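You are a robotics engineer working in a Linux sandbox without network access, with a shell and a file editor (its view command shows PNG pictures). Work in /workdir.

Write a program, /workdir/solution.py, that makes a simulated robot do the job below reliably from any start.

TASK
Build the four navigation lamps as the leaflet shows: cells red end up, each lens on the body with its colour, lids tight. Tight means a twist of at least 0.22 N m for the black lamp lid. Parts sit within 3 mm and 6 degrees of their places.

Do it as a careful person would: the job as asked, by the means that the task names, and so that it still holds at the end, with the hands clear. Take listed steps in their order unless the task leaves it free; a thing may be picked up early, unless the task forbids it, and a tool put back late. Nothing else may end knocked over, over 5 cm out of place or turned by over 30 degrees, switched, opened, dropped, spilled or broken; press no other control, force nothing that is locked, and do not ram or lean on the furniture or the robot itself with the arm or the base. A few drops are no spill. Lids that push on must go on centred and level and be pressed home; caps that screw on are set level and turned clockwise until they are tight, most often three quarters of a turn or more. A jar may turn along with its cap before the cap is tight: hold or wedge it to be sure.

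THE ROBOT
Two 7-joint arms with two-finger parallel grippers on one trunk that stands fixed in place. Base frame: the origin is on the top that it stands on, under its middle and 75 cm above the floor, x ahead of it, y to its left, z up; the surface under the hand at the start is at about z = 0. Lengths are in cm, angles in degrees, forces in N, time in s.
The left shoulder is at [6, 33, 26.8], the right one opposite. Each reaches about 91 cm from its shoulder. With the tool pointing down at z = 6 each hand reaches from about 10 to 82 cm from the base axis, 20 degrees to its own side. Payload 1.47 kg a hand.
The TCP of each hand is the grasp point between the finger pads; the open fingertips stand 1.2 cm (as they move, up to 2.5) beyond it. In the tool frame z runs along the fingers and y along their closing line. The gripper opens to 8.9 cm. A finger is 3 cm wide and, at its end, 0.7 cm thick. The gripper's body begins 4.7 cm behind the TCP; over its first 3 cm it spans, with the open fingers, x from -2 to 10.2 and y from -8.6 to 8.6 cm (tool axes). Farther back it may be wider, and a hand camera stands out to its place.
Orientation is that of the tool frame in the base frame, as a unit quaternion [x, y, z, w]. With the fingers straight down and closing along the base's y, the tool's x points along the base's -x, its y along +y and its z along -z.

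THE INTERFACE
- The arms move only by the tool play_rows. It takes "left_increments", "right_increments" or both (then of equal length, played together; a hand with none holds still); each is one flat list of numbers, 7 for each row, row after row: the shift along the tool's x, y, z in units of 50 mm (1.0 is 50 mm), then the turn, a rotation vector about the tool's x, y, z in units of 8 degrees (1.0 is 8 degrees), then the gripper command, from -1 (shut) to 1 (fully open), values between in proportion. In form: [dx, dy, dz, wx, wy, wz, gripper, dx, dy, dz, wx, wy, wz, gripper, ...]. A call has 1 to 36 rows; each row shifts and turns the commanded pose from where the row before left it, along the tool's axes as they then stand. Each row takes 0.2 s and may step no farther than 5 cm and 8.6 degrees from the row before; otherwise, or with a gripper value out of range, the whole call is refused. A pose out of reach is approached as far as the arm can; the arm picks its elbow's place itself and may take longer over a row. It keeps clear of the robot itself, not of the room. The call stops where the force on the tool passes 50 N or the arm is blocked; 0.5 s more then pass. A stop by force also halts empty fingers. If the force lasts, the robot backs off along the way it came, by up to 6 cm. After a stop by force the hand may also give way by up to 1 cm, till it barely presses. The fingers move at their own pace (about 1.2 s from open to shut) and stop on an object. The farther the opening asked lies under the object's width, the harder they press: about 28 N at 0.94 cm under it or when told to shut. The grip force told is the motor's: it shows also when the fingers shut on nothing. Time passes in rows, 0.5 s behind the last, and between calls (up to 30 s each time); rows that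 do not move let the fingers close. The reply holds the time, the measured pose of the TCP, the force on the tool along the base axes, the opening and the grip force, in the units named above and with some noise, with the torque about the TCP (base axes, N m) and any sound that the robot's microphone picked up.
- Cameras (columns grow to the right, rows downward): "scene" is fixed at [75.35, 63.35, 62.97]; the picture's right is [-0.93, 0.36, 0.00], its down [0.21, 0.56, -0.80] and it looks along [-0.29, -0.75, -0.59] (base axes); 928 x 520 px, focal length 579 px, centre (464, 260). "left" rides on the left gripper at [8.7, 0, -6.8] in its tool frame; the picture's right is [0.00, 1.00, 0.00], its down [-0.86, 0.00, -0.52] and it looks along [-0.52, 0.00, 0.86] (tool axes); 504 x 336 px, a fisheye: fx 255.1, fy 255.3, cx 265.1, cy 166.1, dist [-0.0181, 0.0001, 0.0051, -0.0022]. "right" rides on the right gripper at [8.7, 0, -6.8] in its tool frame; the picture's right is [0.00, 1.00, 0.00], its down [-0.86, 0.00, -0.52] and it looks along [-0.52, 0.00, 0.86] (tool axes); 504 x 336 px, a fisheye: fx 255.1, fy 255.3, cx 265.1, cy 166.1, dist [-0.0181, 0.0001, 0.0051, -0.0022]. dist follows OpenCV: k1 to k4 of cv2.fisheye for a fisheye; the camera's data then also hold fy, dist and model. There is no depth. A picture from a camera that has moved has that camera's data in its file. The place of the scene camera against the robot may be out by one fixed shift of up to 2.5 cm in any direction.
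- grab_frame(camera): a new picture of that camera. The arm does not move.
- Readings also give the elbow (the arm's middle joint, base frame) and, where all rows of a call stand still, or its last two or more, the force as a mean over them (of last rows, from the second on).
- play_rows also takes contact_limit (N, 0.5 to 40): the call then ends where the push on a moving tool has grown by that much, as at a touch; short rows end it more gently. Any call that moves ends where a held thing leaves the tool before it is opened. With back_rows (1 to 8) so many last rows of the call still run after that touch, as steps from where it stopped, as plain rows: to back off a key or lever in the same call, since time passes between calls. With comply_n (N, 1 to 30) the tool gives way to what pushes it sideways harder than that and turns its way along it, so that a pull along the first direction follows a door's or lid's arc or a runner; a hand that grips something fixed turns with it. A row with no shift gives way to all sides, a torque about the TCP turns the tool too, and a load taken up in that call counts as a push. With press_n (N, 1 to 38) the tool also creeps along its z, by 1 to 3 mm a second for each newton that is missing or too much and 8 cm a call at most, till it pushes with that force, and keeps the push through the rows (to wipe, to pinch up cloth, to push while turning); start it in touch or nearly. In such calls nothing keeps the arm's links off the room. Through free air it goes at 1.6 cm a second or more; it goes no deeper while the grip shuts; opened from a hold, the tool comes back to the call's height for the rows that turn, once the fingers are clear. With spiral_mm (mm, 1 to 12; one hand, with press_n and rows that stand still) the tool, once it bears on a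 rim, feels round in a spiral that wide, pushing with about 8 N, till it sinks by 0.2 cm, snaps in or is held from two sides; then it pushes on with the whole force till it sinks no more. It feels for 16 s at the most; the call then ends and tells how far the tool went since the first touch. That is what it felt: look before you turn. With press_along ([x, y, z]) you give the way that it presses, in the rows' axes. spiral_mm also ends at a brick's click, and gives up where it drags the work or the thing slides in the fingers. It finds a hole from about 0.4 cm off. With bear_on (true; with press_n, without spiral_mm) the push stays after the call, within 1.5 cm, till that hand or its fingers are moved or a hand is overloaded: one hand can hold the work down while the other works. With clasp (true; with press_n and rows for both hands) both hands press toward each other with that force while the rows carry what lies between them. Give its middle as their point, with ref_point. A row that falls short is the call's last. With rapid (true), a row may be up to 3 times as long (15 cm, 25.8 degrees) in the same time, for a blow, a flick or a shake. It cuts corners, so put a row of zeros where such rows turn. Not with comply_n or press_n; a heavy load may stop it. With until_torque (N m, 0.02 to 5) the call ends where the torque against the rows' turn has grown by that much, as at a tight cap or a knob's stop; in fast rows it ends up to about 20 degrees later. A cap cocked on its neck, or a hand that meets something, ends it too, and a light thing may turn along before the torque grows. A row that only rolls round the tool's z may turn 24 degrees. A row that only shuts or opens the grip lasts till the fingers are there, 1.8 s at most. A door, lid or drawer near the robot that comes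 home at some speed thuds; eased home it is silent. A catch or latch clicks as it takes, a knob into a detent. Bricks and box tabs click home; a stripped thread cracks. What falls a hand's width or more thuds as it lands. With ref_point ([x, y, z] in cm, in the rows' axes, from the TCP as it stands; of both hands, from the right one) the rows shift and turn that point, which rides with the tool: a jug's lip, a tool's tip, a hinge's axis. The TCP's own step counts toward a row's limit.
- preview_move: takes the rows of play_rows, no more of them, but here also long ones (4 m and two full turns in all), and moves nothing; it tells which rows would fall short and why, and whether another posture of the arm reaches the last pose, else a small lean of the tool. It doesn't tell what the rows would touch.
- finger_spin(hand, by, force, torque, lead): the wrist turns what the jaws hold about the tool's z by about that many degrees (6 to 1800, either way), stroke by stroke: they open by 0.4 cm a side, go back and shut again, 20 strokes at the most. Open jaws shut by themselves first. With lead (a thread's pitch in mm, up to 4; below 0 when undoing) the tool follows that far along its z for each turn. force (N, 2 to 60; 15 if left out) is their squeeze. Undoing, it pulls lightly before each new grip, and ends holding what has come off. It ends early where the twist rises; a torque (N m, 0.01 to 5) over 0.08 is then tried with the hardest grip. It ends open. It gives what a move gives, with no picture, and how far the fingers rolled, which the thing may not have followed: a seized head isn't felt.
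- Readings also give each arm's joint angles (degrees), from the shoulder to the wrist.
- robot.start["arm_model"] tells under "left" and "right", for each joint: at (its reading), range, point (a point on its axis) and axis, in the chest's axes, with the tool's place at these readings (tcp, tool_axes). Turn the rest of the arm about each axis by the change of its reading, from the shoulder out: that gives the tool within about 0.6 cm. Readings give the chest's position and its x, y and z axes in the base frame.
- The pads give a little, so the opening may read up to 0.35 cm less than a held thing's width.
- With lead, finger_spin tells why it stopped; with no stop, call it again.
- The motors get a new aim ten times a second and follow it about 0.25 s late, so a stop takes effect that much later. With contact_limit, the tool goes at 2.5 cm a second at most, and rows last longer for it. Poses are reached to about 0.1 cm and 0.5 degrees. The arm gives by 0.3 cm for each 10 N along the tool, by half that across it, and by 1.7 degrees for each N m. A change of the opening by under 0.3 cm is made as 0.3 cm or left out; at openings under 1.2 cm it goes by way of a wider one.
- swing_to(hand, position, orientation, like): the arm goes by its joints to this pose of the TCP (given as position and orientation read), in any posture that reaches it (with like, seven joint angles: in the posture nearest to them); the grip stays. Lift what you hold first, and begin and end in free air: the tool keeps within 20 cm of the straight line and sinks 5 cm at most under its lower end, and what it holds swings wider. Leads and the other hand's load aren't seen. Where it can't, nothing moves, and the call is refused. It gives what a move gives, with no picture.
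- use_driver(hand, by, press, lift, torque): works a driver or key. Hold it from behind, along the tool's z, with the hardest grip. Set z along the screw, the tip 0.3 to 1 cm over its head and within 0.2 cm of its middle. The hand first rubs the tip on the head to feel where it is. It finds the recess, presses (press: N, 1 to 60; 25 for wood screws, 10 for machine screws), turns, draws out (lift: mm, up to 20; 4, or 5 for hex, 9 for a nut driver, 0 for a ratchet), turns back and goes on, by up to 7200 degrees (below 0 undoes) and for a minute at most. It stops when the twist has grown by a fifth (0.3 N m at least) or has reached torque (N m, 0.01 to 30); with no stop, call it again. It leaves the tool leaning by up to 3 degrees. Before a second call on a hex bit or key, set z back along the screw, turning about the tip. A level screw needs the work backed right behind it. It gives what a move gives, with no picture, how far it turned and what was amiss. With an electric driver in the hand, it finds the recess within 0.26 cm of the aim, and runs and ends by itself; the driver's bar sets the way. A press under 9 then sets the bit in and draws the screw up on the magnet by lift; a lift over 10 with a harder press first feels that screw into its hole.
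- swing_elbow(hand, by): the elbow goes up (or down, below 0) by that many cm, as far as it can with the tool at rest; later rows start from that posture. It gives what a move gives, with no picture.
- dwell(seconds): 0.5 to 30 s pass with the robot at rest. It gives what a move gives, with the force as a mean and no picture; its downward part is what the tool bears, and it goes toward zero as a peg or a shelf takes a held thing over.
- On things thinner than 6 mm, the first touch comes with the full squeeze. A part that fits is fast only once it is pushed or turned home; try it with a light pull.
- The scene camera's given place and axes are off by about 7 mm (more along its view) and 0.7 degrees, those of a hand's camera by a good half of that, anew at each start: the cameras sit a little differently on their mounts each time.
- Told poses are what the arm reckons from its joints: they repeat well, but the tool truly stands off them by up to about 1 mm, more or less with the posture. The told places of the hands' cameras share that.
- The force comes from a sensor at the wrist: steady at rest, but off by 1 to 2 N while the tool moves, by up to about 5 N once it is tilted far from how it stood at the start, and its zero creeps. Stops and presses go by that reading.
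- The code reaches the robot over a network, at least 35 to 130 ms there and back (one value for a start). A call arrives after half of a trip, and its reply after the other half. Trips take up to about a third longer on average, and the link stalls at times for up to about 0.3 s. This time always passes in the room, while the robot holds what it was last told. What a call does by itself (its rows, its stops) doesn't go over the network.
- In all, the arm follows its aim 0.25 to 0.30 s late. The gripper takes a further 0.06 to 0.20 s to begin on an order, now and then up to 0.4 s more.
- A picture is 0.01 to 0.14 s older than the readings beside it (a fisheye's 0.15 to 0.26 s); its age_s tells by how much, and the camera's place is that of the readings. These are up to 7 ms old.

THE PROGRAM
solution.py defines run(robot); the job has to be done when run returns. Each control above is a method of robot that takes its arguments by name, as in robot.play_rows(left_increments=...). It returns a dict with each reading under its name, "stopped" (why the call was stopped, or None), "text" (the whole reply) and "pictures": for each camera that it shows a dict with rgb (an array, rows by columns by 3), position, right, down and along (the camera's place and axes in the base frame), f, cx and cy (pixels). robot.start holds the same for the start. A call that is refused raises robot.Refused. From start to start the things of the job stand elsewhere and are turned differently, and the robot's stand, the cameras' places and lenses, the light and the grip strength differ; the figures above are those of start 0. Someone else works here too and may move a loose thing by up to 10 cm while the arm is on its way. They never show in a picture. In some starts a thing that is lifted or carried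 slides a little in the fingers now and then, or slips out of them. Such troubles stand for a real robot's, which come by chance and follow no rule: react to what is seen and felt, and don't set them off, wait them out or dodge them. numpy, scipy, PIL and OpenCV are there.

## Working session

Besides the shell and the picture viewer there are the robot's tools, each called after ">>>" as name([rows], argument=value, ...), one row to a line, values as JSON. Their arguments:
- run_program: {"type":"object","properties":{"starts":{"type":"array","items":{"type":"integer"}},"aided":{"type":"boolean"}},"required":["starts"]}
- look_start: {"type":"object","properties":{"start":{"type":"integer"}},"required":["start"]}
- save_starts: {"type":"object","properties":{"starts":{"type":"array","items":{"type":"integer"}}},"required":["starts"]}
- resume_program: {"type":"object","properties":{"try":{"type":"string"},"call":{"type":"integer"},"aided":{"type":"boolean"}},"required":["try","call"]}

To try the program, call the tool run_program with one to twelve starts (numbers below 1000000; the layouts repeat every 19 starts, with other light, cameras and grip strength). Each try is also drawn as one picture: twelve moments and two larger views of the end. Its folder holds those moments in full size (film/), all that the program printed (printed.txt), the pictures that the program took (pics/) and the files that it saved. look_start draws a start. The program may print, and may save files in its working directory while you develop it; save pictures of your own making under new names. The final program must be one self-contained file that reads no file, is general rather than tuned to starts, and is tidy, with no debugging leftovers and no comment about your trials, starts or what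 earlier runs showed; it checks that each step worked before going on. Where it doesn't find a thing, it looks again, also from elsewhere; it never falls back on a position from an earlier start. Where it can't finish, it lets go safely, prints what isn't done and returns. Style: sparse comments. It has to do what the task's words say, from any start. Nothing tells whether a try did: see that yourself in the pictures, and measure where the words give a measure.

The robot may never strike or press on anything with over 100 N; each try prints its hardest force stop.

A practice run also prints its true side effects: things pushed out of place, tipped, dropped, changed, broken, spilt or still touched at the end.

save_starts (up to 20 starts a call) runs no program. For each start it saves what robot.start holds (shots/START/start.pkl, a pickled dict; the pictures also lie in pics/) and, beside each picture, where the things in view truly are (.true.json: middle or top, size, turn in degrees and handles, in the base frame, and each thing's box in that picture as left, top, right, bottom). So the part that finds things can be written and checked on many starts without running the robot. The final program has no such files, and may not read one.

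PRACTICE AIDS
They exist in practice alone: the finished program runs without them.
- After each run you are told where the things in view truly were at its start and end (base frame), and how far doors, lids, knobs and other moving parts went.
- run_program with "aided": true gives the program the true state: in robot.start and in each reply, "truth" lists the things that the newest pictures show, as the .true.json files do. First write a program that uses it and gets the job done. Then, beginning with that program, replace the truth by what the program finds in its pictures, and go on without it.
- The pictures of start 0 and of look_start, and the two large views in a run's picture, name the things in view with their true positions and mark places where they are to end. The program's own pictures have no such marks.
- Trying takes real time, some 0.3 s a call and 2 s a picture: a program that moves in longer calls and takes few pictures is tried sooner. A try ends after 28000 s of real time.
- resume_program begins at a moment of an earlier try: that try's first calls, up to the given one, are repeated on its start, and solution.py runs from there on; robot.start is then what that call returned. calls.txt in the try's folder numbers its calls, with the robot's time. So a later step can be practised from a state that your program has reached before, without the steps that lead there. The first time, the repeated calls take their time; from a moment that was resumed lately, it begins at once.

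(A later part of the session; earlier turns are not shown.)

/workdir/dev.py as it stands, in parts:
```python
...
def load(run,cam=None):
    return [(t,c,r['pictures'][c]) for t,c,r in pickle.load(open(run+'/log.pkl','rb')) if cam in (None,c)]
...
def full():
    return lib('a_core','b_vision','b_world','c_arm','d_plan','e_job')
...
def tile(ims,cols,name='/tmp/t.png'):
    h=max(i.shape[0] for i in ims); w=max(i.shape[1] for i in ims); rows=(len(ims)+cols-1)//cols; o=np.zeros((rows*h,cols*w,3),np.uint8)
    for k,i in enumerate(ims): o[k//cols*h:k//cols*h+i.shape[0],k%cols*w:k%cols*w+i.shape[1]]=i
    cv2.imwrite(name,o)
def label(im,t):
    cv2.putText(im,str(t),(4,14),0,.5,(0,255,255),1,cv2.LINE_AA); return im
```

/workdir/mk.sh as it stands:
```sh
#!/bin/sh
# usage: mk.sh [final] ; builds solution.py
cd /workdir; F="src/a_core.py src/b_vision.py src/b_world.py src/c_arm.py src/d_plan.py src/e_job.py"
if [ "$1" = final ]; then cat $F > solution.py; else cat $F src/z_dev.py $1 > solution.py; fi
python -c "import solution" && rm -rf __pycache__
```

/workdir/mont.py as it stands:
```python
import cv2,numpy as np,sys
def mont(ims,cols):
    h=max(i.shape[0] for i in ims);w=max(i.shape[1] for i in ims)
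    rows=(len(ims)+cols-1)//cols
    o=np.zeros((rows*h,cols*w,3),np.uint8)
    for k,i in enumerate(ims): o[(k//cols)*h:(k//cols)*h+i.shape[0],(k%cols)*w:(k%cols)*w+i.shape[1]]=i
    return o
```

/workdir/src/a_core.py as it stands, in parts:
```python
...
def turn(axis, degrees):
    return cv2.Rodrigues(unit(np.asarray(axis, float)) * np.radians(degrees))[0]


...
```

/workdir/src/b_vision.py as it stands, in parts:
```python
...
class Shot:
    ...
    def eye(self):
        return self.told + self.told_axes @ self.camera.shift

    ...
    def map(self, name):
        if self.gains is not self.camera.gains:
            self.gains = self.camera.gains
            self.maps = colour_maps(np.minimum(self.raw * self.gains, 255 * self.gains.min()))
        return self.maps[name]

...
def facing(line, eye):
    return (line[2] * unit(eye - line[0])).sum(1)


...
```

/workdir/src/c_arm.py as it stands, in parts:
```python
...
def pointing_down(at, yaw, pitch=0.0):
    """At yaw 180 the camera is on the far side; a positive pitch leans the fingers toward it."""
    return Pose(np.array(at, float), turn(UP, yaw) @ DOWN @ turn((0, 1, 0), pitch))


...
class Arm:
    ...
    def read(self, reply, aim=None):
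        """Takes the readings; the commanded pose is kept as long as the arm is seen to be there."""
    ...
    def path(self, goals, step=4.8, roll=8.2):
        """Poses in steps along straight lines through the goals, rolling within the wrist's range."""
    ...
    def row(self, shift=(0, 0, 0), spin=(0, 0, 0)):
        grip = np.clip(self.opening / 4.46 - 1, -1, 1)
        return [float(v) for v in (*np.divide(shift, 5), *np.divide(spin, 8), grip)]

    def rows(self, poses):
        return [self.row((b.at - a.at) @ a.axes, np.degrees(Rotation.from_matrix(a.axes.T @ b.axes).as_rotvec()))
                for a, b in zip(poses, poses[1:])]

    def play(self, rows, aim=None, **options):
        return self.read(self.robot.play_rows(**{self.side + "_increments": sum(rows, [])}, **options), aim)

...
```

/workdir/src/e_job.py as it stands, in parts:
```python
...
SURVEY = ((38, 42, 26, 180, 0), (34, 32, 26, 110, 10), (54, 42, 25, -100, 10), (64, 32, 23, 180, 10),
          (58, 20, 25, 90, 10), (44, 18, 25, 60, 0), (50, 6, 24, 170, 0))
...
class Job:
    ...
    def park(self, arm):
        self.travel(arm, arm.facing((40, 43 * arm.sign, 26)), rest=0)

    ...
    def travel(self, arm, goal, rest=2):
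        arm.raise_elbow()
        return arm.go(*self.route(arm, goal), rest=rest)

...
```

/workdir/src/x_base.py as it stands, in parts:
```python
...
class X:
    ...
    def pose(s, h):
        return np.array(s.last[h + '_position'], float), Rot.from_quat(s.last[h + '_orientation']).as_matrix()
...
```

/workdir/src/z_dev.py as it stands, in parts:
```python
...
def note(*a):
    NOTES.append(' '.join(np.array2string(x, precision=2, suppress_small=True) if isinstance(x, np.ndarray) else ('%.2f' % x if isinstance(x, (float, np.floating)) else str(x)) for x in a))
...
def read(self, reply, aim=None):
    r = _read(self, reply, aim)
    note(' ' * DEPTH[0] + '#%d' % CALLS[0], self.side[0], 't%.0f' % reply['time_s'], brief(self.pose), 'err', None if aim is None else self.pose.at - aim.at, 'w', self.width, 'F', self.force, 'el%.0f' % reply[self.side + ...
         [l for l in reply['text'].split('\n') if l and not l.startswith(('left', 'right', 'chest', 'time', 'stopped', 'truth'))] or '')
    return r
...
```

View /tmp/t.png

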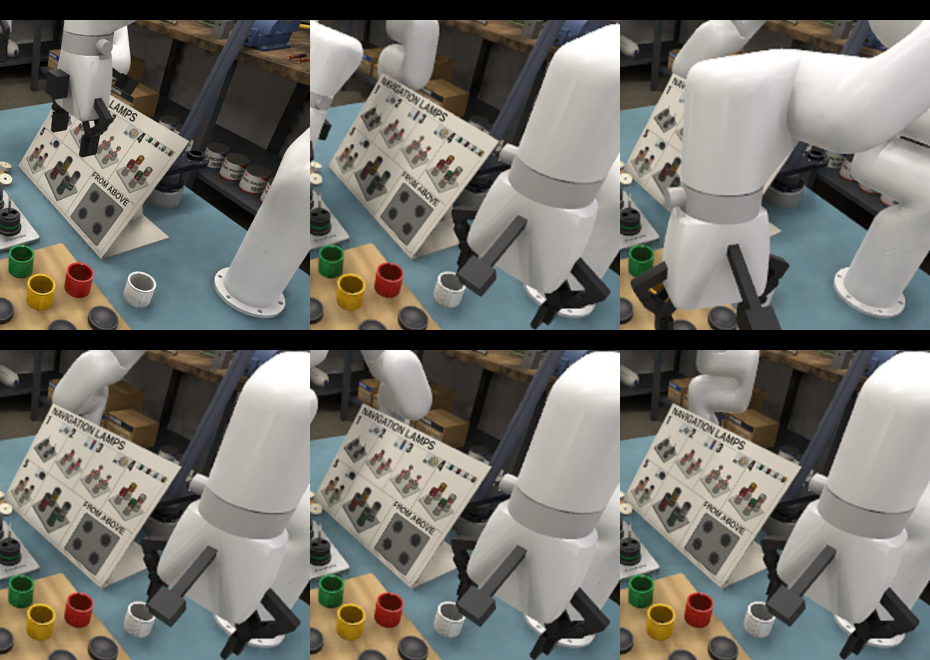

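```bash
cd /workdir && sed -i "s/'el%.0f' % reply\[self.side + '_elbow'\]\[2\], /'J', [int(j) for j in self.joints], /" src/z_dev.py && cat > src/x8.py <<'E'

def _run(robot):
    job = Job(robot)
    print(robot.start['arm_model']['right']['axis'][:2], robot.start['arm_model']['left']['axis'][:2], robot.start['arm_model']['right']['range'])
    old = Arm.read
    def rd(self, reply, aim=None):
        r = old(self, reply, aim); robot.grab_frame(camera='scene'); return r
    Arm.read = rd
    job.park(job.arms[1])
    arm = job.arms[0]
    for x, y, z, yaw, pitch in SURVEY: job.travel(arm, pointing_down((x, -y, z), -yaw, pitch))
    for bearing, z, pitch in ((110, 15.5, 0), (35, 17, 20), (-35, 16, -15), (-110, 15.5, 0)): job.travel(arm, arm.facing((49.6, -6.6, z), -bearing, pitch))
    job.park(arm)
E
./mk.sh src/x8.py; python - <<'E'
import pickle,glob,json,numpy as np
for s in range(19):
    t=json.load(open(sorted(glob.glob(f'shots/{s}/pics/*scene*.true.json'))[0]))
    T=t if isinstance(t,list) else t.get('things',t)
    if s==0: print(str(T)[:300])
    break
E
```

```text
[{'name': 'lamp rack', 'centre': [49.6, -6.2, 5.5], 'size': [23.0, 21.0, 11.0], 'yaw': -179.0, 'tilt': 0, 'foot_top_z': [0.0, 11.0], 'box': [365, 220, 536, 357]}, {'name': 'blue cell', 'centre': [55.0, -41.5, 3.4], 'size': [1.4, 1.4, 5.0], 'yaw': 90.0, 'tilt': 0, 'foot_top_z': [0.9, 5.9], 'box': [35
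```

>>> run_program(starts=[0])

```text
start 0: the program ran to its end; ended at 55 s after 28 calls; force stops 0; side effects: none; picture: runs/015_start0/film.png
truly, at the start (base frame, cm): lamp rack middle [49.6, -6.2, 5.5], turned -179.0 degrees; blue cell middle [55.0, -41.5, 3.4], turned 90.0 degrees; blue cell middle [55.0, -36.5, 3.4], turned 90.0 degrees; blue cell middle [55.0, -31.5, 3.4], turned 90.0 degrees; blue cell middle [55.0, -26.5, 3.4], turned 90.0 degrees; blue cell middle [50.0, -41.5, 3.4], turned 90.0 degrees; blue cell middle [50.0, -36.5, 3.4], turned 90.0 degrees; blue cell middle [50.0, -31.5, 3.4], turned 90.0 degrees; blue cell middle [50.0, -26.5, 3.4], turned 90.0 degrees; white led ring middle [44.2, -39.0, 1.6], turned 90.0 degrees; white led ring middle [44.3, -23.5, 1.6], turned -142.0 degrees; white led ring middle [33.5, -27.7, 1.2], turned 97.0 degrees; white led ring middle [36.2, -21.0, 1.2], turned 167.0 degrees; yellow lens middle [46.5, 20.0, 3.2], turned 90.0 degrees; white lens middle [27.7, 25.8, 2.3], turned -89.0 degrees; red lens middle [38.0, 20.0, 3.2], turned 90.0 degrees
truly, at the end (base frame, cm): lamp rack middle [49.6, -6.2, 5.5], turned -179.0 degrees; blue cell middle [55.0, -41.5, 3.4], turned 90.0 degrees; blue cell middle [55.0, -36.5, 3.4], turned 90.0 degrees; blue cell middle [55.0, -31.5, 3.4], turned 90.0 degrees; blue cell middle [55.0, -26.5, 3.4], turned 90.0 degrees; blue cell middle [50.0, -41.5, 3.4], turned 90.0 degrees; blue cell middle [50.0, -36.5, 3.4], turned 90.0 degrees; blue cell middle [50.0, -31.5, 3.4], turned 90.0 degrees; blue cell middle [50.0, -26.5, 3.4], turned 90.0 degrees; white led ring middle [44.2, -39.0, 1.6], turned 90.0 degrees; white led ring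 middle [44.3, -23.5, 1.6], turned -142.0 degrees; white led ring middle [35.4, -28.3, 1.6], turned 88.0 degrees; white led ring middle [36.2, -21.0, 1.2], turned 167.0 degrees; yellow lens middle [46.5, 20.0, 3.2], turned 90.0 degrees; white lens middle [27.7, 25.8, 2.3], turned -89.0 degrees; red lens middle [38.0, 20.0, 3.2], turned 90.0 degrees
[[0.0, 0.0, 1.0], [-0.9662, 0.2578, 0.0]] [[0.0, 0.0, -1.0], [0.8618, 0.5072, 0.0]] [[-175.0, 175.0], [-116.0, 118.0], [-175.0, 175.0], [-3.0, 181.0], [-175.0, 175.0], [-95.0, 178.0], [-175.0, 175.0]]
filled 0 tight 0 {'take': 0, 'search_near': 0, 'search_all': 0, 'find_rack': 0, 'mark_obstacle': 0, 'set_down': 0, 'push_home': 0, 'feel_home': 0} cpu 1
```

```bash
cd /workdir && cut -c1-150 runs/015_start0/notes.txt | sed 's/err.*J/J/'; python - <<'E'
import cv2,glob
from dev import tile,label
f=sorted(glob.glob('runs/015_start0/pics/*scene.png'))
tile([label(cv2.resize(cv2.imread(x)[0:170,440:700],None,fx=1.5,fy=1.5),i) for i,x in enumerate(f)],4)
E
```

```text
#0 r t0 P[38.6, -25.48, 35.3] y0 l0 J [75, -42, -40, 121, -26, 93, -139]  
#0 l t0 P[37.63, 10.7, 30.38] y0 l0 J [59, -19, -20, 122, -7, 75, -138]  
#1 l t6 P[40.03, 43.03, 26.03] y-164 l0 J [3, -24, -17, 134, -7, 69, 6]  
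#3 r t8 P[38.61, -25.47, 35.27] y0 l0 J [39, -29, -19, 122, -9, 86, -157]  
#5 r t14 P[37.97, -41.95, 26.01] y-180 l0 J [-7, -28, -6, 138, -3, 70, -12]  
#7 r t17 P[33.99, -31.96, 26.05] y-110 l10 J [13, -44, -14, 148, -1, 70, -67]  
#9 r t22 P[54.0, -42.0, 25.09] y100 l10 J [-11, 0, 4, 113, -10, 63, 78]  
#11 r t26 P[63.98, -31.96, 23.08] y-180 l10 J [-10, 13, 12, 102, -4, 54, 3]  
#13 r t30 P[57.99, -20.01, 25.08] y-90 l10 J [-13, 11, 25, 101, 5, 66, -80]  
#15 r t32 P[43.95, -18.01, 24.98] y-60 l0 J [-12, -14, 31, 126, 8, 66, -105]  
#17 r t36 P[49.93, -6.0, 23.93] y-170 l0 J [-6, 11, 40, 104, -7, 67, 27]  
#19 r t40 P[49.48, -6.63, 15.52] y101 l0 J [1, 14, 31, 114, -9, 54, 116]  
#21 r t43 P[49.47, -6.61, 16.94] y176 l20 J [0, 2, 35, 129, -25, 34, 57]  
#23 r t46 P[49.53, -6.65, 15.96] y-114 l15 J [-1, 27, 43, 98, -25, 76, -15]  
#25 r t50 P[49.56, -6.62, 15.44] y-39 l0 J [-26, 24, 63, 113, -26, 58, -91]  
#27 r t55 P[40.06, -43.06, 26.06] y164 l0 J [-71, -35, 44, 133, 25, 74, -23]  
```

View /tmp/t.png

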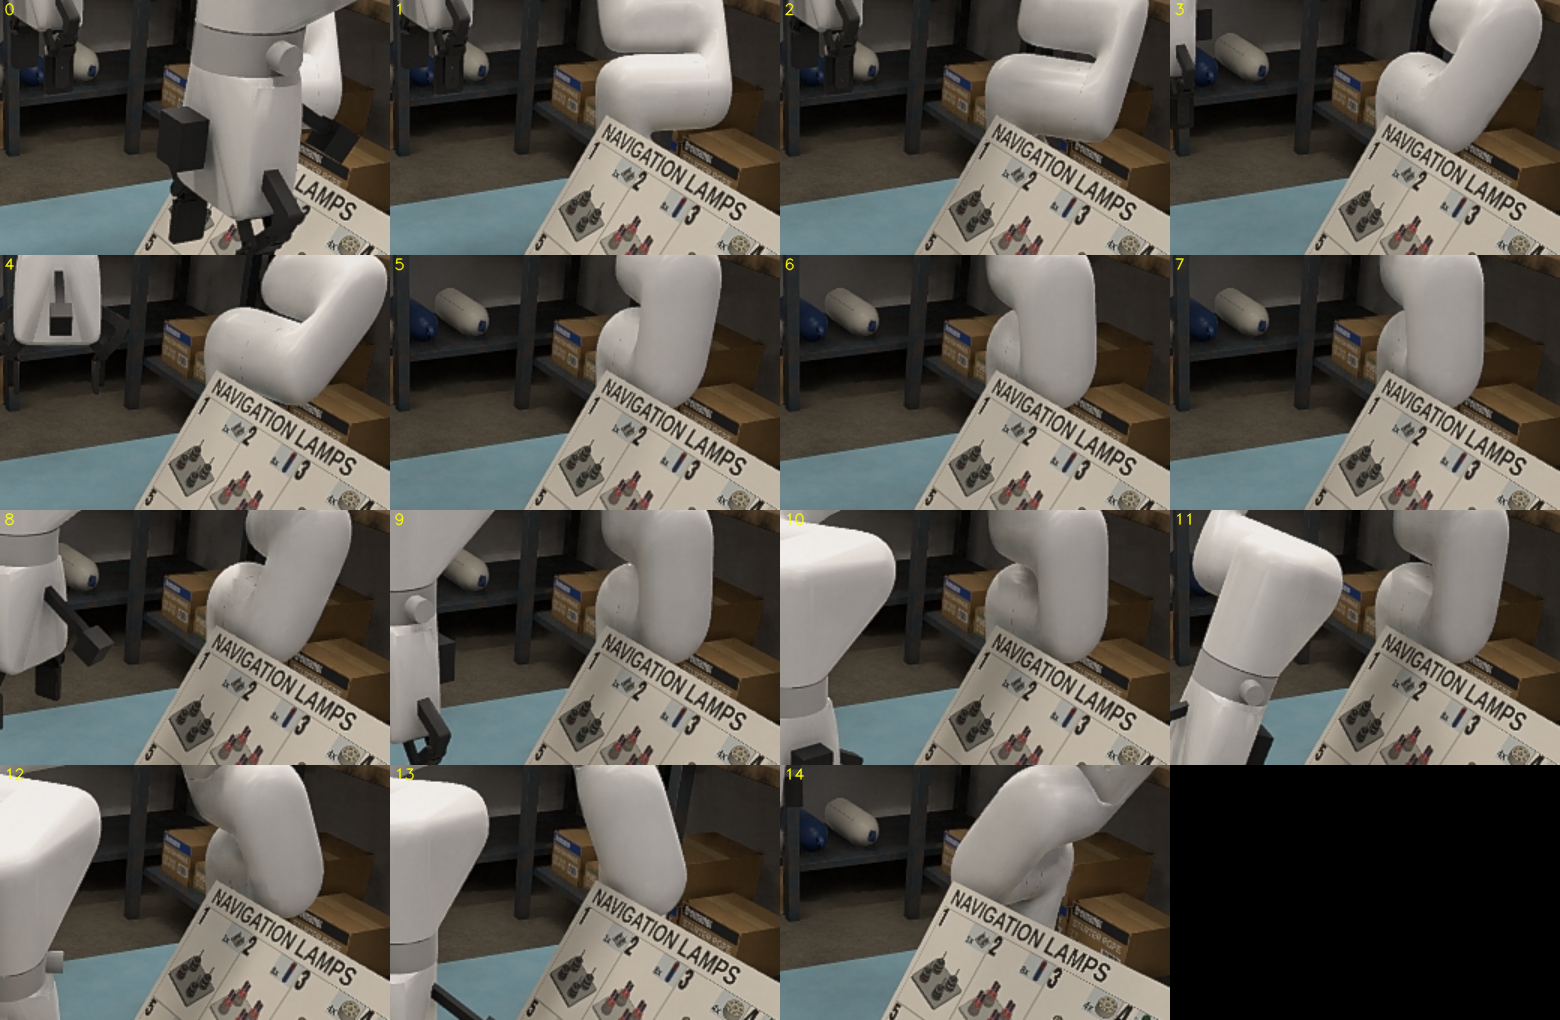

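```bash
cd /workdir && python - <<'E'
import pickle,glob,json,numpy as np
for s in range(19):
    d={}
    for f in glob.glob(f'shots/{s}/pics/*.true.json'):
        for t in json.load(open(f)): d.setdefault(t['name'],t['centre'])
    st=pickle.load(open(f'shots/{s}/start.pkl','rb'))
    print(s,{k:v[:2] for k,v in d.items() if 'board' in k or 'rack' in k or 'leaf' in k}, st['right_joint angles'][:3], st['left_joint angles'][:3])
print(st['arm_model']['right']); print(st['arm_model']['left'])
E
python - <<'E'
import cv2,glob
from dev import tile,label
tile([label(cv2.resize(cv2.imread(f'shots/{s}/pics/000_scene.png')[:400,300:],None,fx=.5,fy=.5),s) for s in range(19)],5)
E
```

```text
Traceback (most recent call last):
  File "<stdin>", line 5, in <module>
TypeError: string indices must be integers, not 'str'
```

View /tmp/t.png

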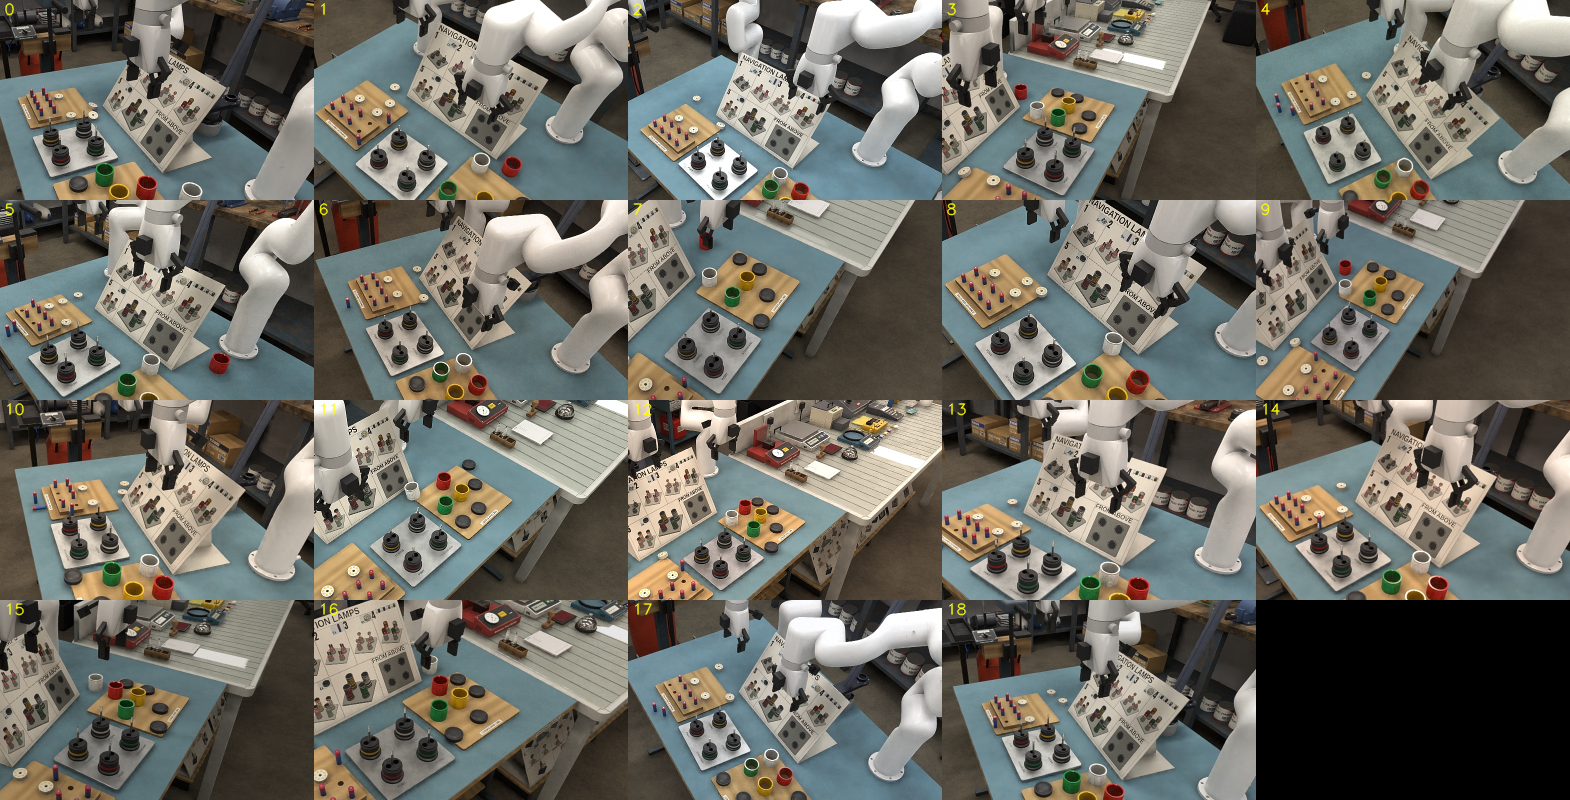

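```bash
cd /workdir && python - <<'E'
import pickle,glob,json,numpy as np
for s in range(19):
    d={}
    for f in glob.glob(f'shots/{s}/pics/*.true.json'):
        T=json.load(open(f)); T=T if isinstance(T,list) else T['things']
        for t in T: d.setdefault(t['name'],t['centre'])
    st=pickle.load(open(f'shots/{s}/start.pkl','rb'))
    print(s,{k[:4]:v[:2] for k,v in d.items() if 'board' in k or 'rack' in k or 'leaf' in k}, st['right_joint angles'][:3], st['left_joint angles'][:3], st['right_position'], st['left_position'])
print(st['arm_model']['right']); print(st['arm_model']['left'])
E
```

```text
0 {'lamp': [49.6, -6.2]} [75.1, -42.1, -40.9] [59.5, -19.3, -20.8] [38.6, -25.48, 35.3] [37.63, 10.7, 30.38]
1 {'lamp': [58.2, 2.8]} [59.0, -28.5, -22.0] [39.4, -13.0, -13.7] [35.84, -15.76, 33.96] [43.42, 16.0, 26.78]
2 {'lamp': [55.0, -3.2]} [-87.2, 9.7, 44.0] [61.4, -26.6, -23.5] [41.2, -70.71, 29.88] [36.41, 14.52, 33.24]
3 {'lamp': [52.8, -1.8]} [80.9, -31.3, -47.3] [61.0, -23.5, -22.2] [41.78, -19.85, 31.58] [36.84, 13.21, 35.67]
4 {'lamp': [56.7, -2.5]} [62.7, -31.8, -24.8] [60.7, -20.8, -21.4] [35.22, -17.11, 35.13] [37.37, 11.73, 35.2]
5 {'lamp': [57.6, 7.2]} [59.3, -25.7, -21.5] [38.1, -20.3, -15.3] [36.4, -14.37, 34.66] [41.64, 20.16, 31.92]
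6 {'lamp': [56.5, 3.2]} [61.2, -32.9, -24.6] [37.9, -18.0, -15.6] [35.06, -17.44, 32.68] [41.96, 19.51, 25.17]
7 {'lamp': [57.2, -7.3]} [66.4, -33.0, -52.4] [26.8, -6.2, 1.9] [44.62, -32.31, 28.51] [44.82, 11.61, 25.94]
8 {'lamp': [60.9, -1.8]} [82.4, -24.8, -50.4] [39.4, -15.4, -14.2] [42.96, -17.18, 27.85] [43.03, 17.17, 29.96]
9 {'lamp': [54.5, -2.7]} [63.6, -30.2, -25.1] [49.2, -16.8, -11.6] [35.6, -16.28, 35.22] [37.94, 9.85, 29.6]
10 {'lamp': [56.0, 7.5]} [53.2, -18.4, -15.2] [38.0, -21.6, -16.3] [37.61, -10.62, 31.88] [41.3, 21.04, 29.28]
11 {'lamp': [50.5, 2.3]} [82.4, -24.6, -49.2] [61.6, -28.7, -24.2] [43.0, -17.06, 30.24] [35.99, 15.43, 32.36]
12 {'lamp': [56.3, -7.6]} [59.6, -39.8, -23.3] [60.9, -21.5, -22.4] [32.94, -21.16, 35.89] [37.33, 11.9, 30.93]
13 {'lamp': [51.7, -3.3]} [58.8, -27.8, -21.6] [40.9, -9.4, -12.9] [35.92, -15.48, 34.36] [44.3, 13.39, 27.62]
14 {'lamp': [54.7, -2.8]} [59.6, -27.5, -22.3] [39.3, -16.9, -14.9] [36.07, -15.2, 33.74] [42.61, 18.08, 30.5]
15 {'lamp': [49.7, 2.1]} [59.2, -27.1, -21.8] [50.2, -9.8, -21.6] [36.12, -15.07, 34.2] [44.26, 13.54, 26.84]
16 {'lamp': [51.0, -13.0]} [-17.6, -7.4, 3.1] [25.8, 4.6, 10.1] [48.75, -43.9, 30.31] [46.09, 4.3, 22.88]
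17 {'lamp': [56.5, -8.0]} [74.6, -41.9, -44.0] [46.2, -11.7, -6.6] [39.1, -24.68, 30.02] [38.51, 6.72, 29.29]
18 {'lamp': [49.0, -2.8]} [74.2, -43.8, -39.9] [41.9, -14.1, -4.0] [37.99, -26.45, 35.89] [38.24, 8.3, 29.81]
{'at': [74.16, -43.76, -39.87, 120.88, -26.49, 94.8, -139.31], 'range': [[-175.0, 175.0], [-116.0, 118.0], [-175.0, 175.0], [-3.0, 181.0], [-175.0, 175.0], [-95.0, 178.0], [-175.0, 175.0]], 'point': [[6.0, -33.0, 0.0], [6.0, -33.0, 0.0], [0.47, -52.49, 21.17], [4.5, -50.61, 23.95], [32.2, -31.39, 33.78], [32.2, -31.39, 33.78], [37.98, -26.44, 24.09]], 'axis': [[0.0, 0.0, 1.0], [-0.962, 0.2729, 0.0], [-0.1887, -0.6654, 0.7223], [-0.612, 0.6549, 0.4434], [0.756, 0.649, 0.0849], [-0.6513, 0.7588, -0.0011], [0.0017, 0.0, -1.0]], 'slides': [False, False, False, False, False, False, False], 'tcp': [38.01, -26.44, 9.11], 'tool_axes': [[-1.0, 0.001, -0.0017], [0.001, 1.0, 0.0], [0.0017, 0.0, -1.0]]}
{'at': [41.94, -14.13, -4.01, 120.11, -1.01, 74.03, -141.7], 'range': [[-175.0, 175.0], [-116.0, 118.0], [-175.0, 175.0], [-3.0, 181.0], [-175.0, 175.0], [-95.0, 178.0], [-175.0, 175.0]], 'point': [[6.0, 33.0, 0.0], [6.0, 33.0, 0.0], [0.68, 37.78, 28.42], [4.7, 34.66, 29.7], [32.29, 13.02, 27.7], [32.29, 13.02, 27.7], [38.24, 8.31, 17.99]], 'axis': [[0.0, 0.0, -1.0], [0.6684, 0.7438, 0.0], [0.1816, -0.1632, -0.9697], [0.6163, 0.7873, -0.0171], [-0.754, 0.5962, 0.2758], [0.6202, 0.7844, -0.0001], [0.0005, -0.0003, 1.0]], 'slides': [False, False, False, False, False, False, False], 'tcp': [38.24, 8.31, 3.01], 'tool_axes': [[-1.0, 0.0006, 0.0005], [0.0006, 1.0, 0.0003], [-0.0005, 0.0003, -1.0]]}
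```

```bash
cd /workdir && cat > src/x8.py <<'E'

def _run(robot):
    job = Job(robot)
    job.park(job.arms[1])
    arm = job.arms[0]
    D = []
    def rec(tag): D.append((tag, arm.reply['time_s'], list(arm.joints), arm.pose.at, arm.pose.axes, arm.reply['right_elbow']))
    def swing(pose, like):
        try: arm.read(robot.swing_to(hand='right', position=[float(v) for v in pose.at], orientation=[float(v) for v in Rotation.from_matrix(pose.axes).as_quat()], like=[float(v) for v in like]), pose)
        except robot.Refused: pass
        note('like', np.array(like)); rec('swing')
    def slow(goal, n=3):
        poses = arm.path([goal])
        for i in range(0, len(poses) - 1, n):
            arm.play(arm.rows(poses[i:i + n + 1]), poses[i:i + n + 1][-1]); rec('rows')
    def bias(j1):
        j = np.array(arm.joints); d = j1 - j[0]; j[0] += d; j[2] -= d
        swing(arm.aim, j)
    rec('start')
    slow(arm.facing((45, -35, 22), 0))
    bias(40)
    slow(arm.facing((45, -35, 22), 110))
    slow(arm.facing((45, -35, 22), -110))
    bias(30)
    slow(arm.facing((58, 5, 22), 0))
    slow(arm.facing((40, -43, 22), 0))
    bias(30)
    slow(arm.facing((66, -45, 22), 0))
    bias(20)
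    slow(arm.facing((50, -6, 22), -110))
    slow(arm.facing((36, -40, 22), 0))
    for k in range(4): arm.play([arm.row()] * 10, arm.aim); rec('still')
    for at, b, like in (((58, 5, 22), 100, (35, 25, 0, 95, 0, 60, 100)), ((45, -40, 22), -100, (15, -15, -25, 125, 0, 70, -100)), ((60, -40, 22), 0, (10, 10, -20, 105, 0, 60, 0))):
        swing(arm.facing(at, b), like)
    pickle.dump((D, robot.start['arm_model']), open('ik.pkl', 'wb'))
E
./mk.sh src/x8.py
```

```text
(no output)
```

>>> run_program(starts=[1])

```text
start 1: the program ran to its end; ended at 85 s after 56 calls; force stops 0; side effects: none; picture: runs/016_start1/film.png
truly, at the start (base frame, cm): lamp rack middle [58.2, 2.8, 5.5], turned 94.0 degrees; blue cell middle [60.0, -31.5, 3.4], turned 90.0 degrees; blue cell middle [60.0, -26.5, 3.4], turned 90.0 degrees; blue cell middle [60.0, -21.5, 3.4], turned 90.0 degrees; blue cell middle [62.9, -13.2, 3.4], turned -131.0 degrees; blue cell middle [55.0, -31.5, 3.4], turned 90.0 degrees; blue cell middle [55.0, -26.5, 3.4], turned 90.0 degrees; blue cell middle [55.0, -21.5, 3.4], turned 90.0 degrees; blue cell middle [49.0, -13.0, 3.4], turned 95.0 degrees; white led ring middle [49.2, -29.0, 1.6], turned 90.0 degrees; white led ring middle [49.2, -19.0, 1.6], turned 90.0 degrees; white led ring middle [34.6, -24.7, 0.7], turned -30.0 degrees; white led ring middle [42.7, -19.0, 1.6], turned 90.0 degrees; yellow lens middle [51.5, 30.0, 3.2], turned 90.0 degrees; white lens middle [41.0, 21.3, 3.2], turned -6.0 degrees; red lens middle [34.4, 28.9, 2.3], turned -98.0 degrees
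truly, at the end (base frame, cm): lamp rack middle [58.2, 2.8, 5.5], turned 94.0 degrees; blue cell middle [60.0, -31.5, 3.4], turned 90.0 degrees; blue cell middle [60.0, -26.5, 3.4], turned 90.0 degrees; blue cell middle [60.0, -21.5, 3.4], turned 90.0 degrees; blue cell middle [62.9, -13.2, 3.4], turned -131.0 degrees; blue cell middle [55.0, -31.5, 3.4], turned 90.0 degrees; blue cell middle [55.0, -26.5, 3.4], turned 90.0 degrees; blue cell middle [55.0, -21.5, 3.4], turned 90.0 degrees; blue cell middle [49.0, -13.0, 3.4], turned 95.0 degrees; white led ring middle [49.2, -29.0, 1.6], turned 90.0 degrees; white led ring middle [49.2, -19.0, 1.6], turned 90.0 degrees; white led ring middle [34.6, -24.7, 0.7], turned -30.0 degrees; white led ring middle [42.7, -19.0, 1.6], turned 90.0 degrees; yellow lens middle [51.5, 30.0, 3.2], turned 90.0 degrees; white lens middle [41.0, 21.3, 3.2], turned -6.0 degrees; red lens middle [34.4, 28.9, 2.3], turned -98.0 degrees
filled 0 tight 0 {'take': 0, 'search_near': 0, 'search_all': 0, 'find_rack': 0, 'mark_obstacle': 0, 'set_down': 0, 'push_home': 0, 'feel_home': 0} cpu 0
```

```bash
cd /workdir && cut -c1-150 runs/016_start1/notes.txt | sed 's/ w 8.*J/ J/; s/err \[.*\] J/J/' 
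```

```text
#0 r t0 P[35.84, -15.76, 33.96] y0 l0 err None J [59, -28, -22, 123, -10, 83, -139]  
#0 l t0 P[43.42, 16.0, 26.78] y0 l0 err None J [39, -13, -13, 123, -3, 69, -152]  
#1 l t6 P[40.0, 43.03, 26.02] y-163 l0 J [-6, -23, -8, 134, -3, 69, 3]  
#2 r t7 P[36.99, -18.08, 32.53] y-22 l0 J [52, -28, -21, 125, -9, 81, -122]  
#3 r t8 P[38.02, -20.4, 31.06] y-44 l0 J [46, -28, -20, 128, -9, 78, -105]  
#4 r t10 P[39.09, -22.7, 29.61] y-66 l0 J [40, -27, -19, 130, -8, 76, -88]  
#5 r t11 P[40.27, -25.01, 28.23] y-88 l0 J [34, -26, -17, 131, -8, 73, -71]  
#6 r t12 P[41.27, -27.31, 26.77] y-110 l0 J [29, -24, -17, 132, -7, 71, -54]  
#7 r t13 P[42.41, -29.57, 25.35] y-132 l0 J [24, -21, -16, 133, -6, 68, -37]  
#8 r t14 P[43.55, -31.93, 23.9] y-154 l0 J [19, -19, -15, 133, -5, 64, -19]  
#9 r t15 P[44.59, -34.27, 22.44] y-176 l0 J [14, -16, -15, 133, -4, 62, -1]  
#10 r t16 P[45.02, -35.0, 21.95] y177 l0 J [13, -14, -15, 133, -4, 61, 3]  
#11 r t17 P[44.97, -34.97, 21.97] y177 l0 J [35, -18, -35, 133, -11, 62, 9]  
like [ 40.  -14.8 -41.8 133.2  -4.5  61.4   3.8]
#12 r t18 P[44.99, -34.99, 21.98] y-161 l0 J [37, -18, -37, 133, -13, 62, -11]  
#13 r t20 P[44.98, -35.0, 21.97] y-139 l0 J [40, -19, -40, 133, -14, 62, -32]  
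#14 r t21 P[44.97, -34.98, 21.99] y-117 l0 J [46, -21, -45, 133, -16, 63, -52]  
#15 r t22 P[44.97, -34.99, 21.99] y-95 l0 J [49, -22, -48, 133, -18, 63, -72]  
#16 r t23 P[45.02, -34.95, 21.98] y-73 l0 J [54, -24, -52, 132, -21, 64, -92]  
#17 r t24 P[45.0, -34.95, 21.98] y-95 l0 J [49, -22, -47, 132, -18, 63, -72]  
#18 r t26 P[45.02, -35.02, 21.98] y-117 l0 J [45, -20, -44, 133, -15, 63, -52]  
#19 r t27 P[45.03, -35.0, 21.95] y-139 l0 J [42, -19, -41, 133, -14, 62, -31]  
#20 r t28 P[44.98, -34.98, 21.97] y-161 l0 J [38, -18, -37, 133, -12, 62, -11]  
#21 r t29 P[44.99, -35.03, 21.98] y177 l0 J [33, -17, -34, 133, -11, 62, 9]  
#22 r t30 P[45.0, -34.99, 21.97] y155 l0 J [30, -17, -30, 133, -9, 61, 29]  
#23 r t32 P[45.02, -35.01, 21.95] y133 l0 J [26, -16, -27, 133, -8, 61, 50]  
#24 r t33 P[44.98, -35.01, 22.04] y111 l0 J [24, -16, -25, 133, -8, 61, 72]  
#25 r t34 P[44.98, -34.99, 21.96] y89 l0 J [21, -15, -22, 133, -7, 61, 93]  
#26 r t35 P[44.99, -34.99, 21.96] y67 l0 J [18, -15, -19, 133, -5, 61, 114]  
#27 r t36 P[45.0, -34.99, 22.03] y67 l0 J [26, -16, -27, 133, -8, 61, 117]  
like [ 30.  -15.6 -31.5 133.7  -5.9  61.  114.8]
#28 r t37 P[46.89, -29.28, 22.03] y89 l0 J [31, -11, -25, 129, -5, 61, 101]  
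#29 r t38 P[48.7, -23.5, 21.96] y110 l0 J [36, -5, -22, 124, -2, 61, 85]  
#30 r t40 P[50.59, -17.76, 21.98] y131 l0 J [38, 1, -20, 117, 0, 62, 67]  
#31 r t41 P[52.45, -12.05, 21.99] y152 l0 J [39, 8, -16, 108, 2, 63, 50]  
#32 r t42 P[54.36, -6.39, 22.05] y174 l0 J [39, 16, -12, 97, 3, 66, 32]  
#33 r t43 P[56.12, -0.72, 21.95] y-165 l0 J [41, 25, -11, 84, 5, 70, 14]  
#34 r t44 P[58.01, 4.93, 21.97] y-144 l0 J [40, 36, -6, 67, 3, 76, -2]  
#35 r t46 P[53.16, -7.98, 22.09] y-158 l0 J [37, 12, -10, 102, 2, 65, 4]  
#36 r t47 P[48.22, -21.12, 21.99] y-173 l0 J [31, -5, -15, 124, -1, 60, 9]  
#37 r t49 P[43.25, -34.19, 22.03] y173 l0 J [24, -19, -23, 136, -8, 62, 12]  
#38 r t50 P[40.0, -42.91, 21.97] y164 l0 J [15, -25, -28, 139, -13, 63, 11]  
#39 r t51 P[39.92, -42.98, 22.04] y164 l0 J [23, -27, -35, 139, -17, 64, 14]  
like [ 30.  -25.3 -43.2 139.7 -13.1  63.3  11.5]
#40 r t53 P[52.89, -44.07, 22.08] y166 l0 J [28, 3, -42, 114, 3, 62, -1]  
#41 r t54 P[65.9, -45.04, 21.96] y169 l0 J [16, 34, -39, 78, 21, 74, -12]  
#42 r t56 P[65.94, -45.04, 22.04] y168 l0 J [17, 34, -41, 78, 22, 75, -12]  
like [ 20.   34.  -42.8  78.9  21.4  74.9 -12.1]
#43 r t57 P[61.17, -33.3, 22.09] y148 l0 J [38, 21, -45, 97, 16, 67, 20]  
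#44 r t58 P[56.34, -21.66, 22.0] y128 l0 J [57, 13, -48, 107, 10, 64, 56]  
#45 r t60 P[51.59, -9.93, 22.02] y108 l0 J [69, 11, -45, 108, 8, 64, 92]  
#46 r t60 P[49.95, -5.99, 22.01] y102 l0 J [71, 12, -43, 107, 9, 64, 103]  
#47 r t62 P[45.26, -17.36, 21.91] y123 l0 J [72, -12, -48, 127, -10, 61, 87]  
#48 r t63 P[40.62, -28.63, 22.0] y145 l0 J [62, -36, -48, 139, -27, 68, 66]  
#49 r t64 P[36.05, -40.05, 22.01] y167 l0 J [51, -55, -50, 144, -40, 81, 37]  
#50 r t67 P[36.05, -40.04, 22.01] y167 l0 J [51, -55, -50, 144, -40, 81, 37]  
#51 r t69 P[36.05, -40.05, 22.01] y167 l0 J [51, -55, -50, 144, -40, 81, 37]  
#52 r t72 P[36.05, -40.05, 22.01] y167 l0 J [51, -55, -50, 144, -40, 81, 37]  
#53 r t74 P[36.05, -40.05, 22.01] y167 l0 J [51, -55, -50, 144, -40, 81, 37]  
#54 r t78 P[58.02, 4.97, 22.03] y-44 l0 J [-1, 63, 83, 63, -62, 96, -74]  
like [ 35  25   0  95   0  60 100]
#55 r t81 P[44.43, -35.45, 23.97] y85 l6 J [-108, -78, 60, 120, 61, 113, 37] stopped (right hand): t
like [  15  -15  -25  125    0   70 -100]
#56 r t84 P[60.09, -39.96, 21.99] y173 l0 J [7, 15, -16, 99, 4, 65, -3]  ['hardest press of base, tr
like [ 10  10 -20 105   0  60   0]
```

```bash
cd /workdir && tail -5 runs/016_start1/notes.txt | cut -c1-400; cat > ik_t.py <<'E'
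from dev import *
L=full(); D,M=pickle.load(open('runs/016_start1/ik.pkl','rb')); M=M['right']
P,A,at,T=map(np.array,(M['point'],M['axis'],M['at'],M['tcp']))
def jac(q):
    rot,sh=np.eye(3),np.zeros(3); ps,ax=[],[]
    for p,a,c in zip(P,A,q-at):
        p,a=sh+rot@p,rot@a; ps.append(p); ax.append(a); r=L.turn(a,c); rot,sh=r@rot,p+r@(sh-p)
    tcp=sh+rot@T; return np.vstack([np.cross(ax,tcp-np.array(ps)).T,np.array(ax).T]),tcp
def sim(w,show=False):
    q=None; E=[]
    for a,b in zip(D,D[1:]):
        if b[0]!='rows': q=None; continue
        if q is None: q=np.array(a[2])
        d=np.r_[b[3]-a[3],Rot.from_matrix(b[4]@a[4].T).as_rotvec()]/6
        for k in range(6):
            J=jac(q)[0]; q=q+np.degrees(w*(np.linalg.pinv(J*w)@d))
        E.append(q-b[2])
        if show: print(np.round(b[2]),np.round(q-b[2],1))
    return np.ravel(E)
sim(np.ones(7),True)
E
python ik_t.py | awk 'NR%3==0'
```

```text
like [ 35  25   0  95   0  60 100]
#55 r t81 P[44.43, -35.45, 23.97] y85 l6 err [-0.57  4.55  1.97] w 8.89 F [-0.4  1.2  0.3] J [-108, -78, 60, 120, 61, 113, 37] stopped (right hand): the arm was blocked (upper arm on something outside); the commanded pose is now the measured one ['the right upper arm leant on something, up to 49 N', 'hardest press of base, trunk or arm so far: 46 N', 'stops so far: 1']
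like [  15  -15  -25  125    0   70 -100]
#56 r t84 P[60.09, -39.96, 21.99] y173 l0 err [ 0.09  0.04 -0.01] w 8.89 F [ 0.1 -0.1  0. ] J [7, 15, -16, 99, 4, 65, -3]  ['hardest press of base, trunk or arm so far: 46 N', 'stops so far: 1']
like [ 10  10 -20 105   0  60   0]
[ 41. -27. -19. 130.  -9.  76. -88.] [ 0.9 -0.3 -0.7  0.1 -0.3  0.2  0.4]
[ 24. -22. -17. 133.  -6.  68. -37.] [ 1.7 -0.4 -1.6  0.1 -0.7  0.2  0.5]
[ 14. -15. -15. 133.  -4.  61.   4.] [ 2.2 -0.5 -2.2  0.3 -0.7  0.1  0.5]
[ 46. -21. -45. 133. -17.  63. -52.] [ 0.  -0.1 -0.1 -0.   0.1  0.1 -0.1]
[ 50. -22. -48. 133. -18.  64. -72.] [ 0.7 -0.1 -0.7 -0.1 -0.3  0.1  0.3]
[ 38. -19. -38. 133. -13.  62. -11.] [ 0.7 -0.1 -0.7 -0.  -0.2 -0.1  0.2]
[ 26. -16. -27. 133.  -8.  61.  51.] [ 2.4 -0.4 -2.3  0.1 -0.8 -0.1  0.7]
[ 18. -16. -20. 134.  -6.  61. 115.] [ 1.8 -0.1 -1.7  0.1 -0.7 -0.1  0.6]
[ 39.   1. -20. 117.   0.  62.  68.] [ 2.3 -0.1 -2.1  0.2  0.2 -0.1  0.1]
[ 42.  26. -11.  85.   5.  70.  15.] [ 0.1 -0.2  0.4  0.6  0.2 -0.2  0.2]
[ 32.  -6. -16. 124.  -2.  61.  10.] [ 2.3 -1.6 -1.5  3.4  0.5 -1.4  0.3]
[ 28.   4. -43. 115.   3.  62.  -2.] [ 1.9 -0.1 -1.4  0.7 -0.8 -1.4  0.4]
[ 58.  13. -49. 107.  11.  64.  57.] [ 0.3 -1.5  0.   2.  -0.6 -1.2  0. ]
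[ 73. -13. -48. 127. -11.  62.  87.] [-0.8 -2.2  1.3  3.1 -1.2 -1.7  0.7]
```

```bash
cd /workdir && awk '/>fill \(\(lid 1 0/{f=1} /fill \(\(lid 3 0/{f=0} f' runs/014_start1/notes.txt | awk '/>insert/{g=1} g' | cut -c1-330; grep -h "fingers rolled" runs/014_start*/notes.txt | sed 's/.*el[0-9]* //' | cut -c1-200
```

```text
 >insert (left (lid 1 0))
  #478 l t720 P[53.13, -3.74, 15.12] y-90 l0 err [ 0.03 -0.    0.02] w 5.40 F [ 0.1  0.1 -0.3] el50  
  #479 shot125
  >check_hold (left shot125)
   fit lid[0.05, -0.02, 1.75]/[0.0, -0.0, -1.0] 0.74
   fit lid[-0.04, -0.02, 1.84]/[0.023, -0.001, -1.0] 0.78
   fit lid[-0.05, -0.02, 1.85]/[0.025, -0.001, -1.0] 0.81
  <check_hold False
  rack [57.68  2.72  0.04] 94.10 0.97
  #480 l t721 P[53.13, -3.71, 15.1] y-90 l0 err [-0.01 -0.04 -0.  ] w 5.40 F [ 0.1  0.1 -0.5] el50  
  >push_home (left P[53.14, -3.67, 12.19] y-90 l0)
   #481 l t722 P[53.08, -3.69, 14.09] y-90 l0 err [-0.06 -0.02  0.  ] w 5.40 F [-0.1  0.1  0. ] el49  
   #482 l t724 P[53.21, -3.72, 13.31] y-90 l0 err [ 0.02 -0.07  1.32] w 5.40 F [-1.4  0.5  0.2] el49 stopped in row 5 (left hand): the force on the tool changed by as much as was asked; the commanded pose now lies on the row's line, as far along as the tool got 
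  <push_home 1.12
  >feel_home (left P[53.14, -3.67, 12.19] y-90 l0)
   #483 l t727 P[53.02, -3.67, 12.55] y-90 l0 err None w 5.40 F [-0.2 -0.8  0.8] el49 stopped in row 3 (left hand): it sank and bears again, or is held from two sides; the commanded pose is now the measured one ['the left tool went since the first touch: [-0.19, 0.04, -0.76]']
  <feel_home 0.36
  >screw (left (lid 1 0))
   #484 l t730 P[53.08, -3.65, 12.48] y6 l0 err None w 5.40 F [1.3 2.2 2.4] el44  
   #485 l t731 P[52.98, -3.67, 12.3] y6 l0 err [-0.1  -0.02 -0.18] w 6.38 F [-0.1 -0.2 -0.1] el44  
   #486 l t732 P[52.99, -3.67, 12.32] y6 l0 err [-0.13 -0.05 -0.09] w 6.38 F [ 0.2  0.2 -0.1] el44  
   #487 l t735 P[53.05, -3.61, 12.32] y-78 l0 err [-0.07  0.01 -0.09] w 6.38 F [ 0.3  0.3 -0.4] el49  
   #488 l t737 P[53.03, -3.63, 12.31] y-78 l0 err [-0.09 -0.01 -0.1 ] w 5.36 F [0.1 0.4 0. ] el49  
   #489 l t740 P[53.03, -3.63, 12.23] y-6 l0 err None w 5.36 F [-0.9  0.5  2.3] el45  
   #490 l t742 P[53.05, -3.66, 12.1] y-6 l0 err [ 0.02 -0.03 -0.13] w 6.35 F [ 0.   0.  -0.2] el45  
   #491 l t742 P[53.19, -3.62, 12.22] y-6 l0 err [ 0.07  0.   -0.11] w 6.35 F [-0.1 -0.1 -0.3] el45  
   #492 l t746 P[53.13, -3.61, 12.3] y-78 l0 err [ 0.01  0.01 -0.03] w 6.35 F [ 0.   0.1 -0.2] el49  
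   #493 l t747 P[53.06, -3.66, 12.27] y-78 l0 err [-0.06 -0.04 -0.06] w 5.36 F [-4.1  1.4  1.2] el49  
   #494 l t751 P[53.07, -3.63, 12.17] y-6 l0 err None w 5.36 F [-3.8  2.5  1.3] el46  
   #495 l t752 P[53.21, -3.64, 12.17] y-6 l0 err [ 0.14 -0.01  0.  ] w 6.35 F [-0.4  0.3 -0.2] el46  
   #496 l t752 P[53.22, -3.62, 12.18] y-6 l0 err [ 0.1   0.   -0.07] w 6.35 F [-0.2  0.1 -0.2] el46  
   #497 l t755 P[53.2, -3.64, 12.17] y-147 l0 err [ 0.08 -0.02 -0.08] w 6.35 F [-0.1  0.   0. ] el49  
   #498 l t773 P[53.14, -3.61, 12.15] y13 l0 err None w 6.69 F [-0.1  0.3  0.2] el47 the twist at the wrist rose to the torque asked for ['fingers rolled: 211.0', 'strokes: 3']
  #499 l t774 P[53.14, -3.61, 12.15] y13 l0 err [0. 0. 0.] w 6.69 F [ 0.2 -0.1  0. ] el47  
  #500 l t775 P[53.07, -3.61, 16.1] y13 l0 err [-0.07  0.   -0.05] w 6.69 F [-0.1 -0.1  0.1] el48  
  >confirm (left (lid 1 0) lid[53.1, -3.64, 10.4]/[-0.001, 0.002, 1.0])
   #501 shot126
   rack [57.61  2.68  0.03] 93.97 1.00
   fit lid[53.09, -3.67, 10.44]/[-0.009, 0.007, 1.0] 0.96
   checked ([0.06, -0.03, 0.0] 0.63 0.96 (0.97 1))
the twist at the wrist rose to the torque asked for ['fingers rolled: 256.0', 'strokes: 4']
the twist at the wrist rose to the torque asked for ['fingers rolled: 252.0', 'strokes: 4']
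the twist at the wrist rose to the torque asked for ['fingers rolled: 211.0', 'strokes: 3']
the twist at the wrist rose to the torque asked for ['fingers rolled: 211.0', 'strokes: 3']
the twist at the wrist rose to the torque asked for ['fingers rolled: 242.0', 'strokes: 4']
the twist at the wrist rose to the torque asked for ['fingers rolled: 253.0', 'strokes: 4']
the twist at the wrist rose to the torque asked for ['fingers rolled: 211.0', 'strokes: 3']
the twist at the wrist rose to the torque asked for ['fingers rolled: 262.0', 'strokes: 4']
the twist at the wrist rose to the torque asked for ['fingers rolled: 265.0', 'strokes: 4']
the twist at the wrist rose to the torque asked for ['fingers rolled: 378.0', 'strokes: 4']
the twist at the wrist rose to the torque asked for ['fingers rolled: 210.0', 'strokes: 3']
the twist at the wrist rose to the torque asked for ['fingers rolled: 210.0', 'strokes: 3']
```

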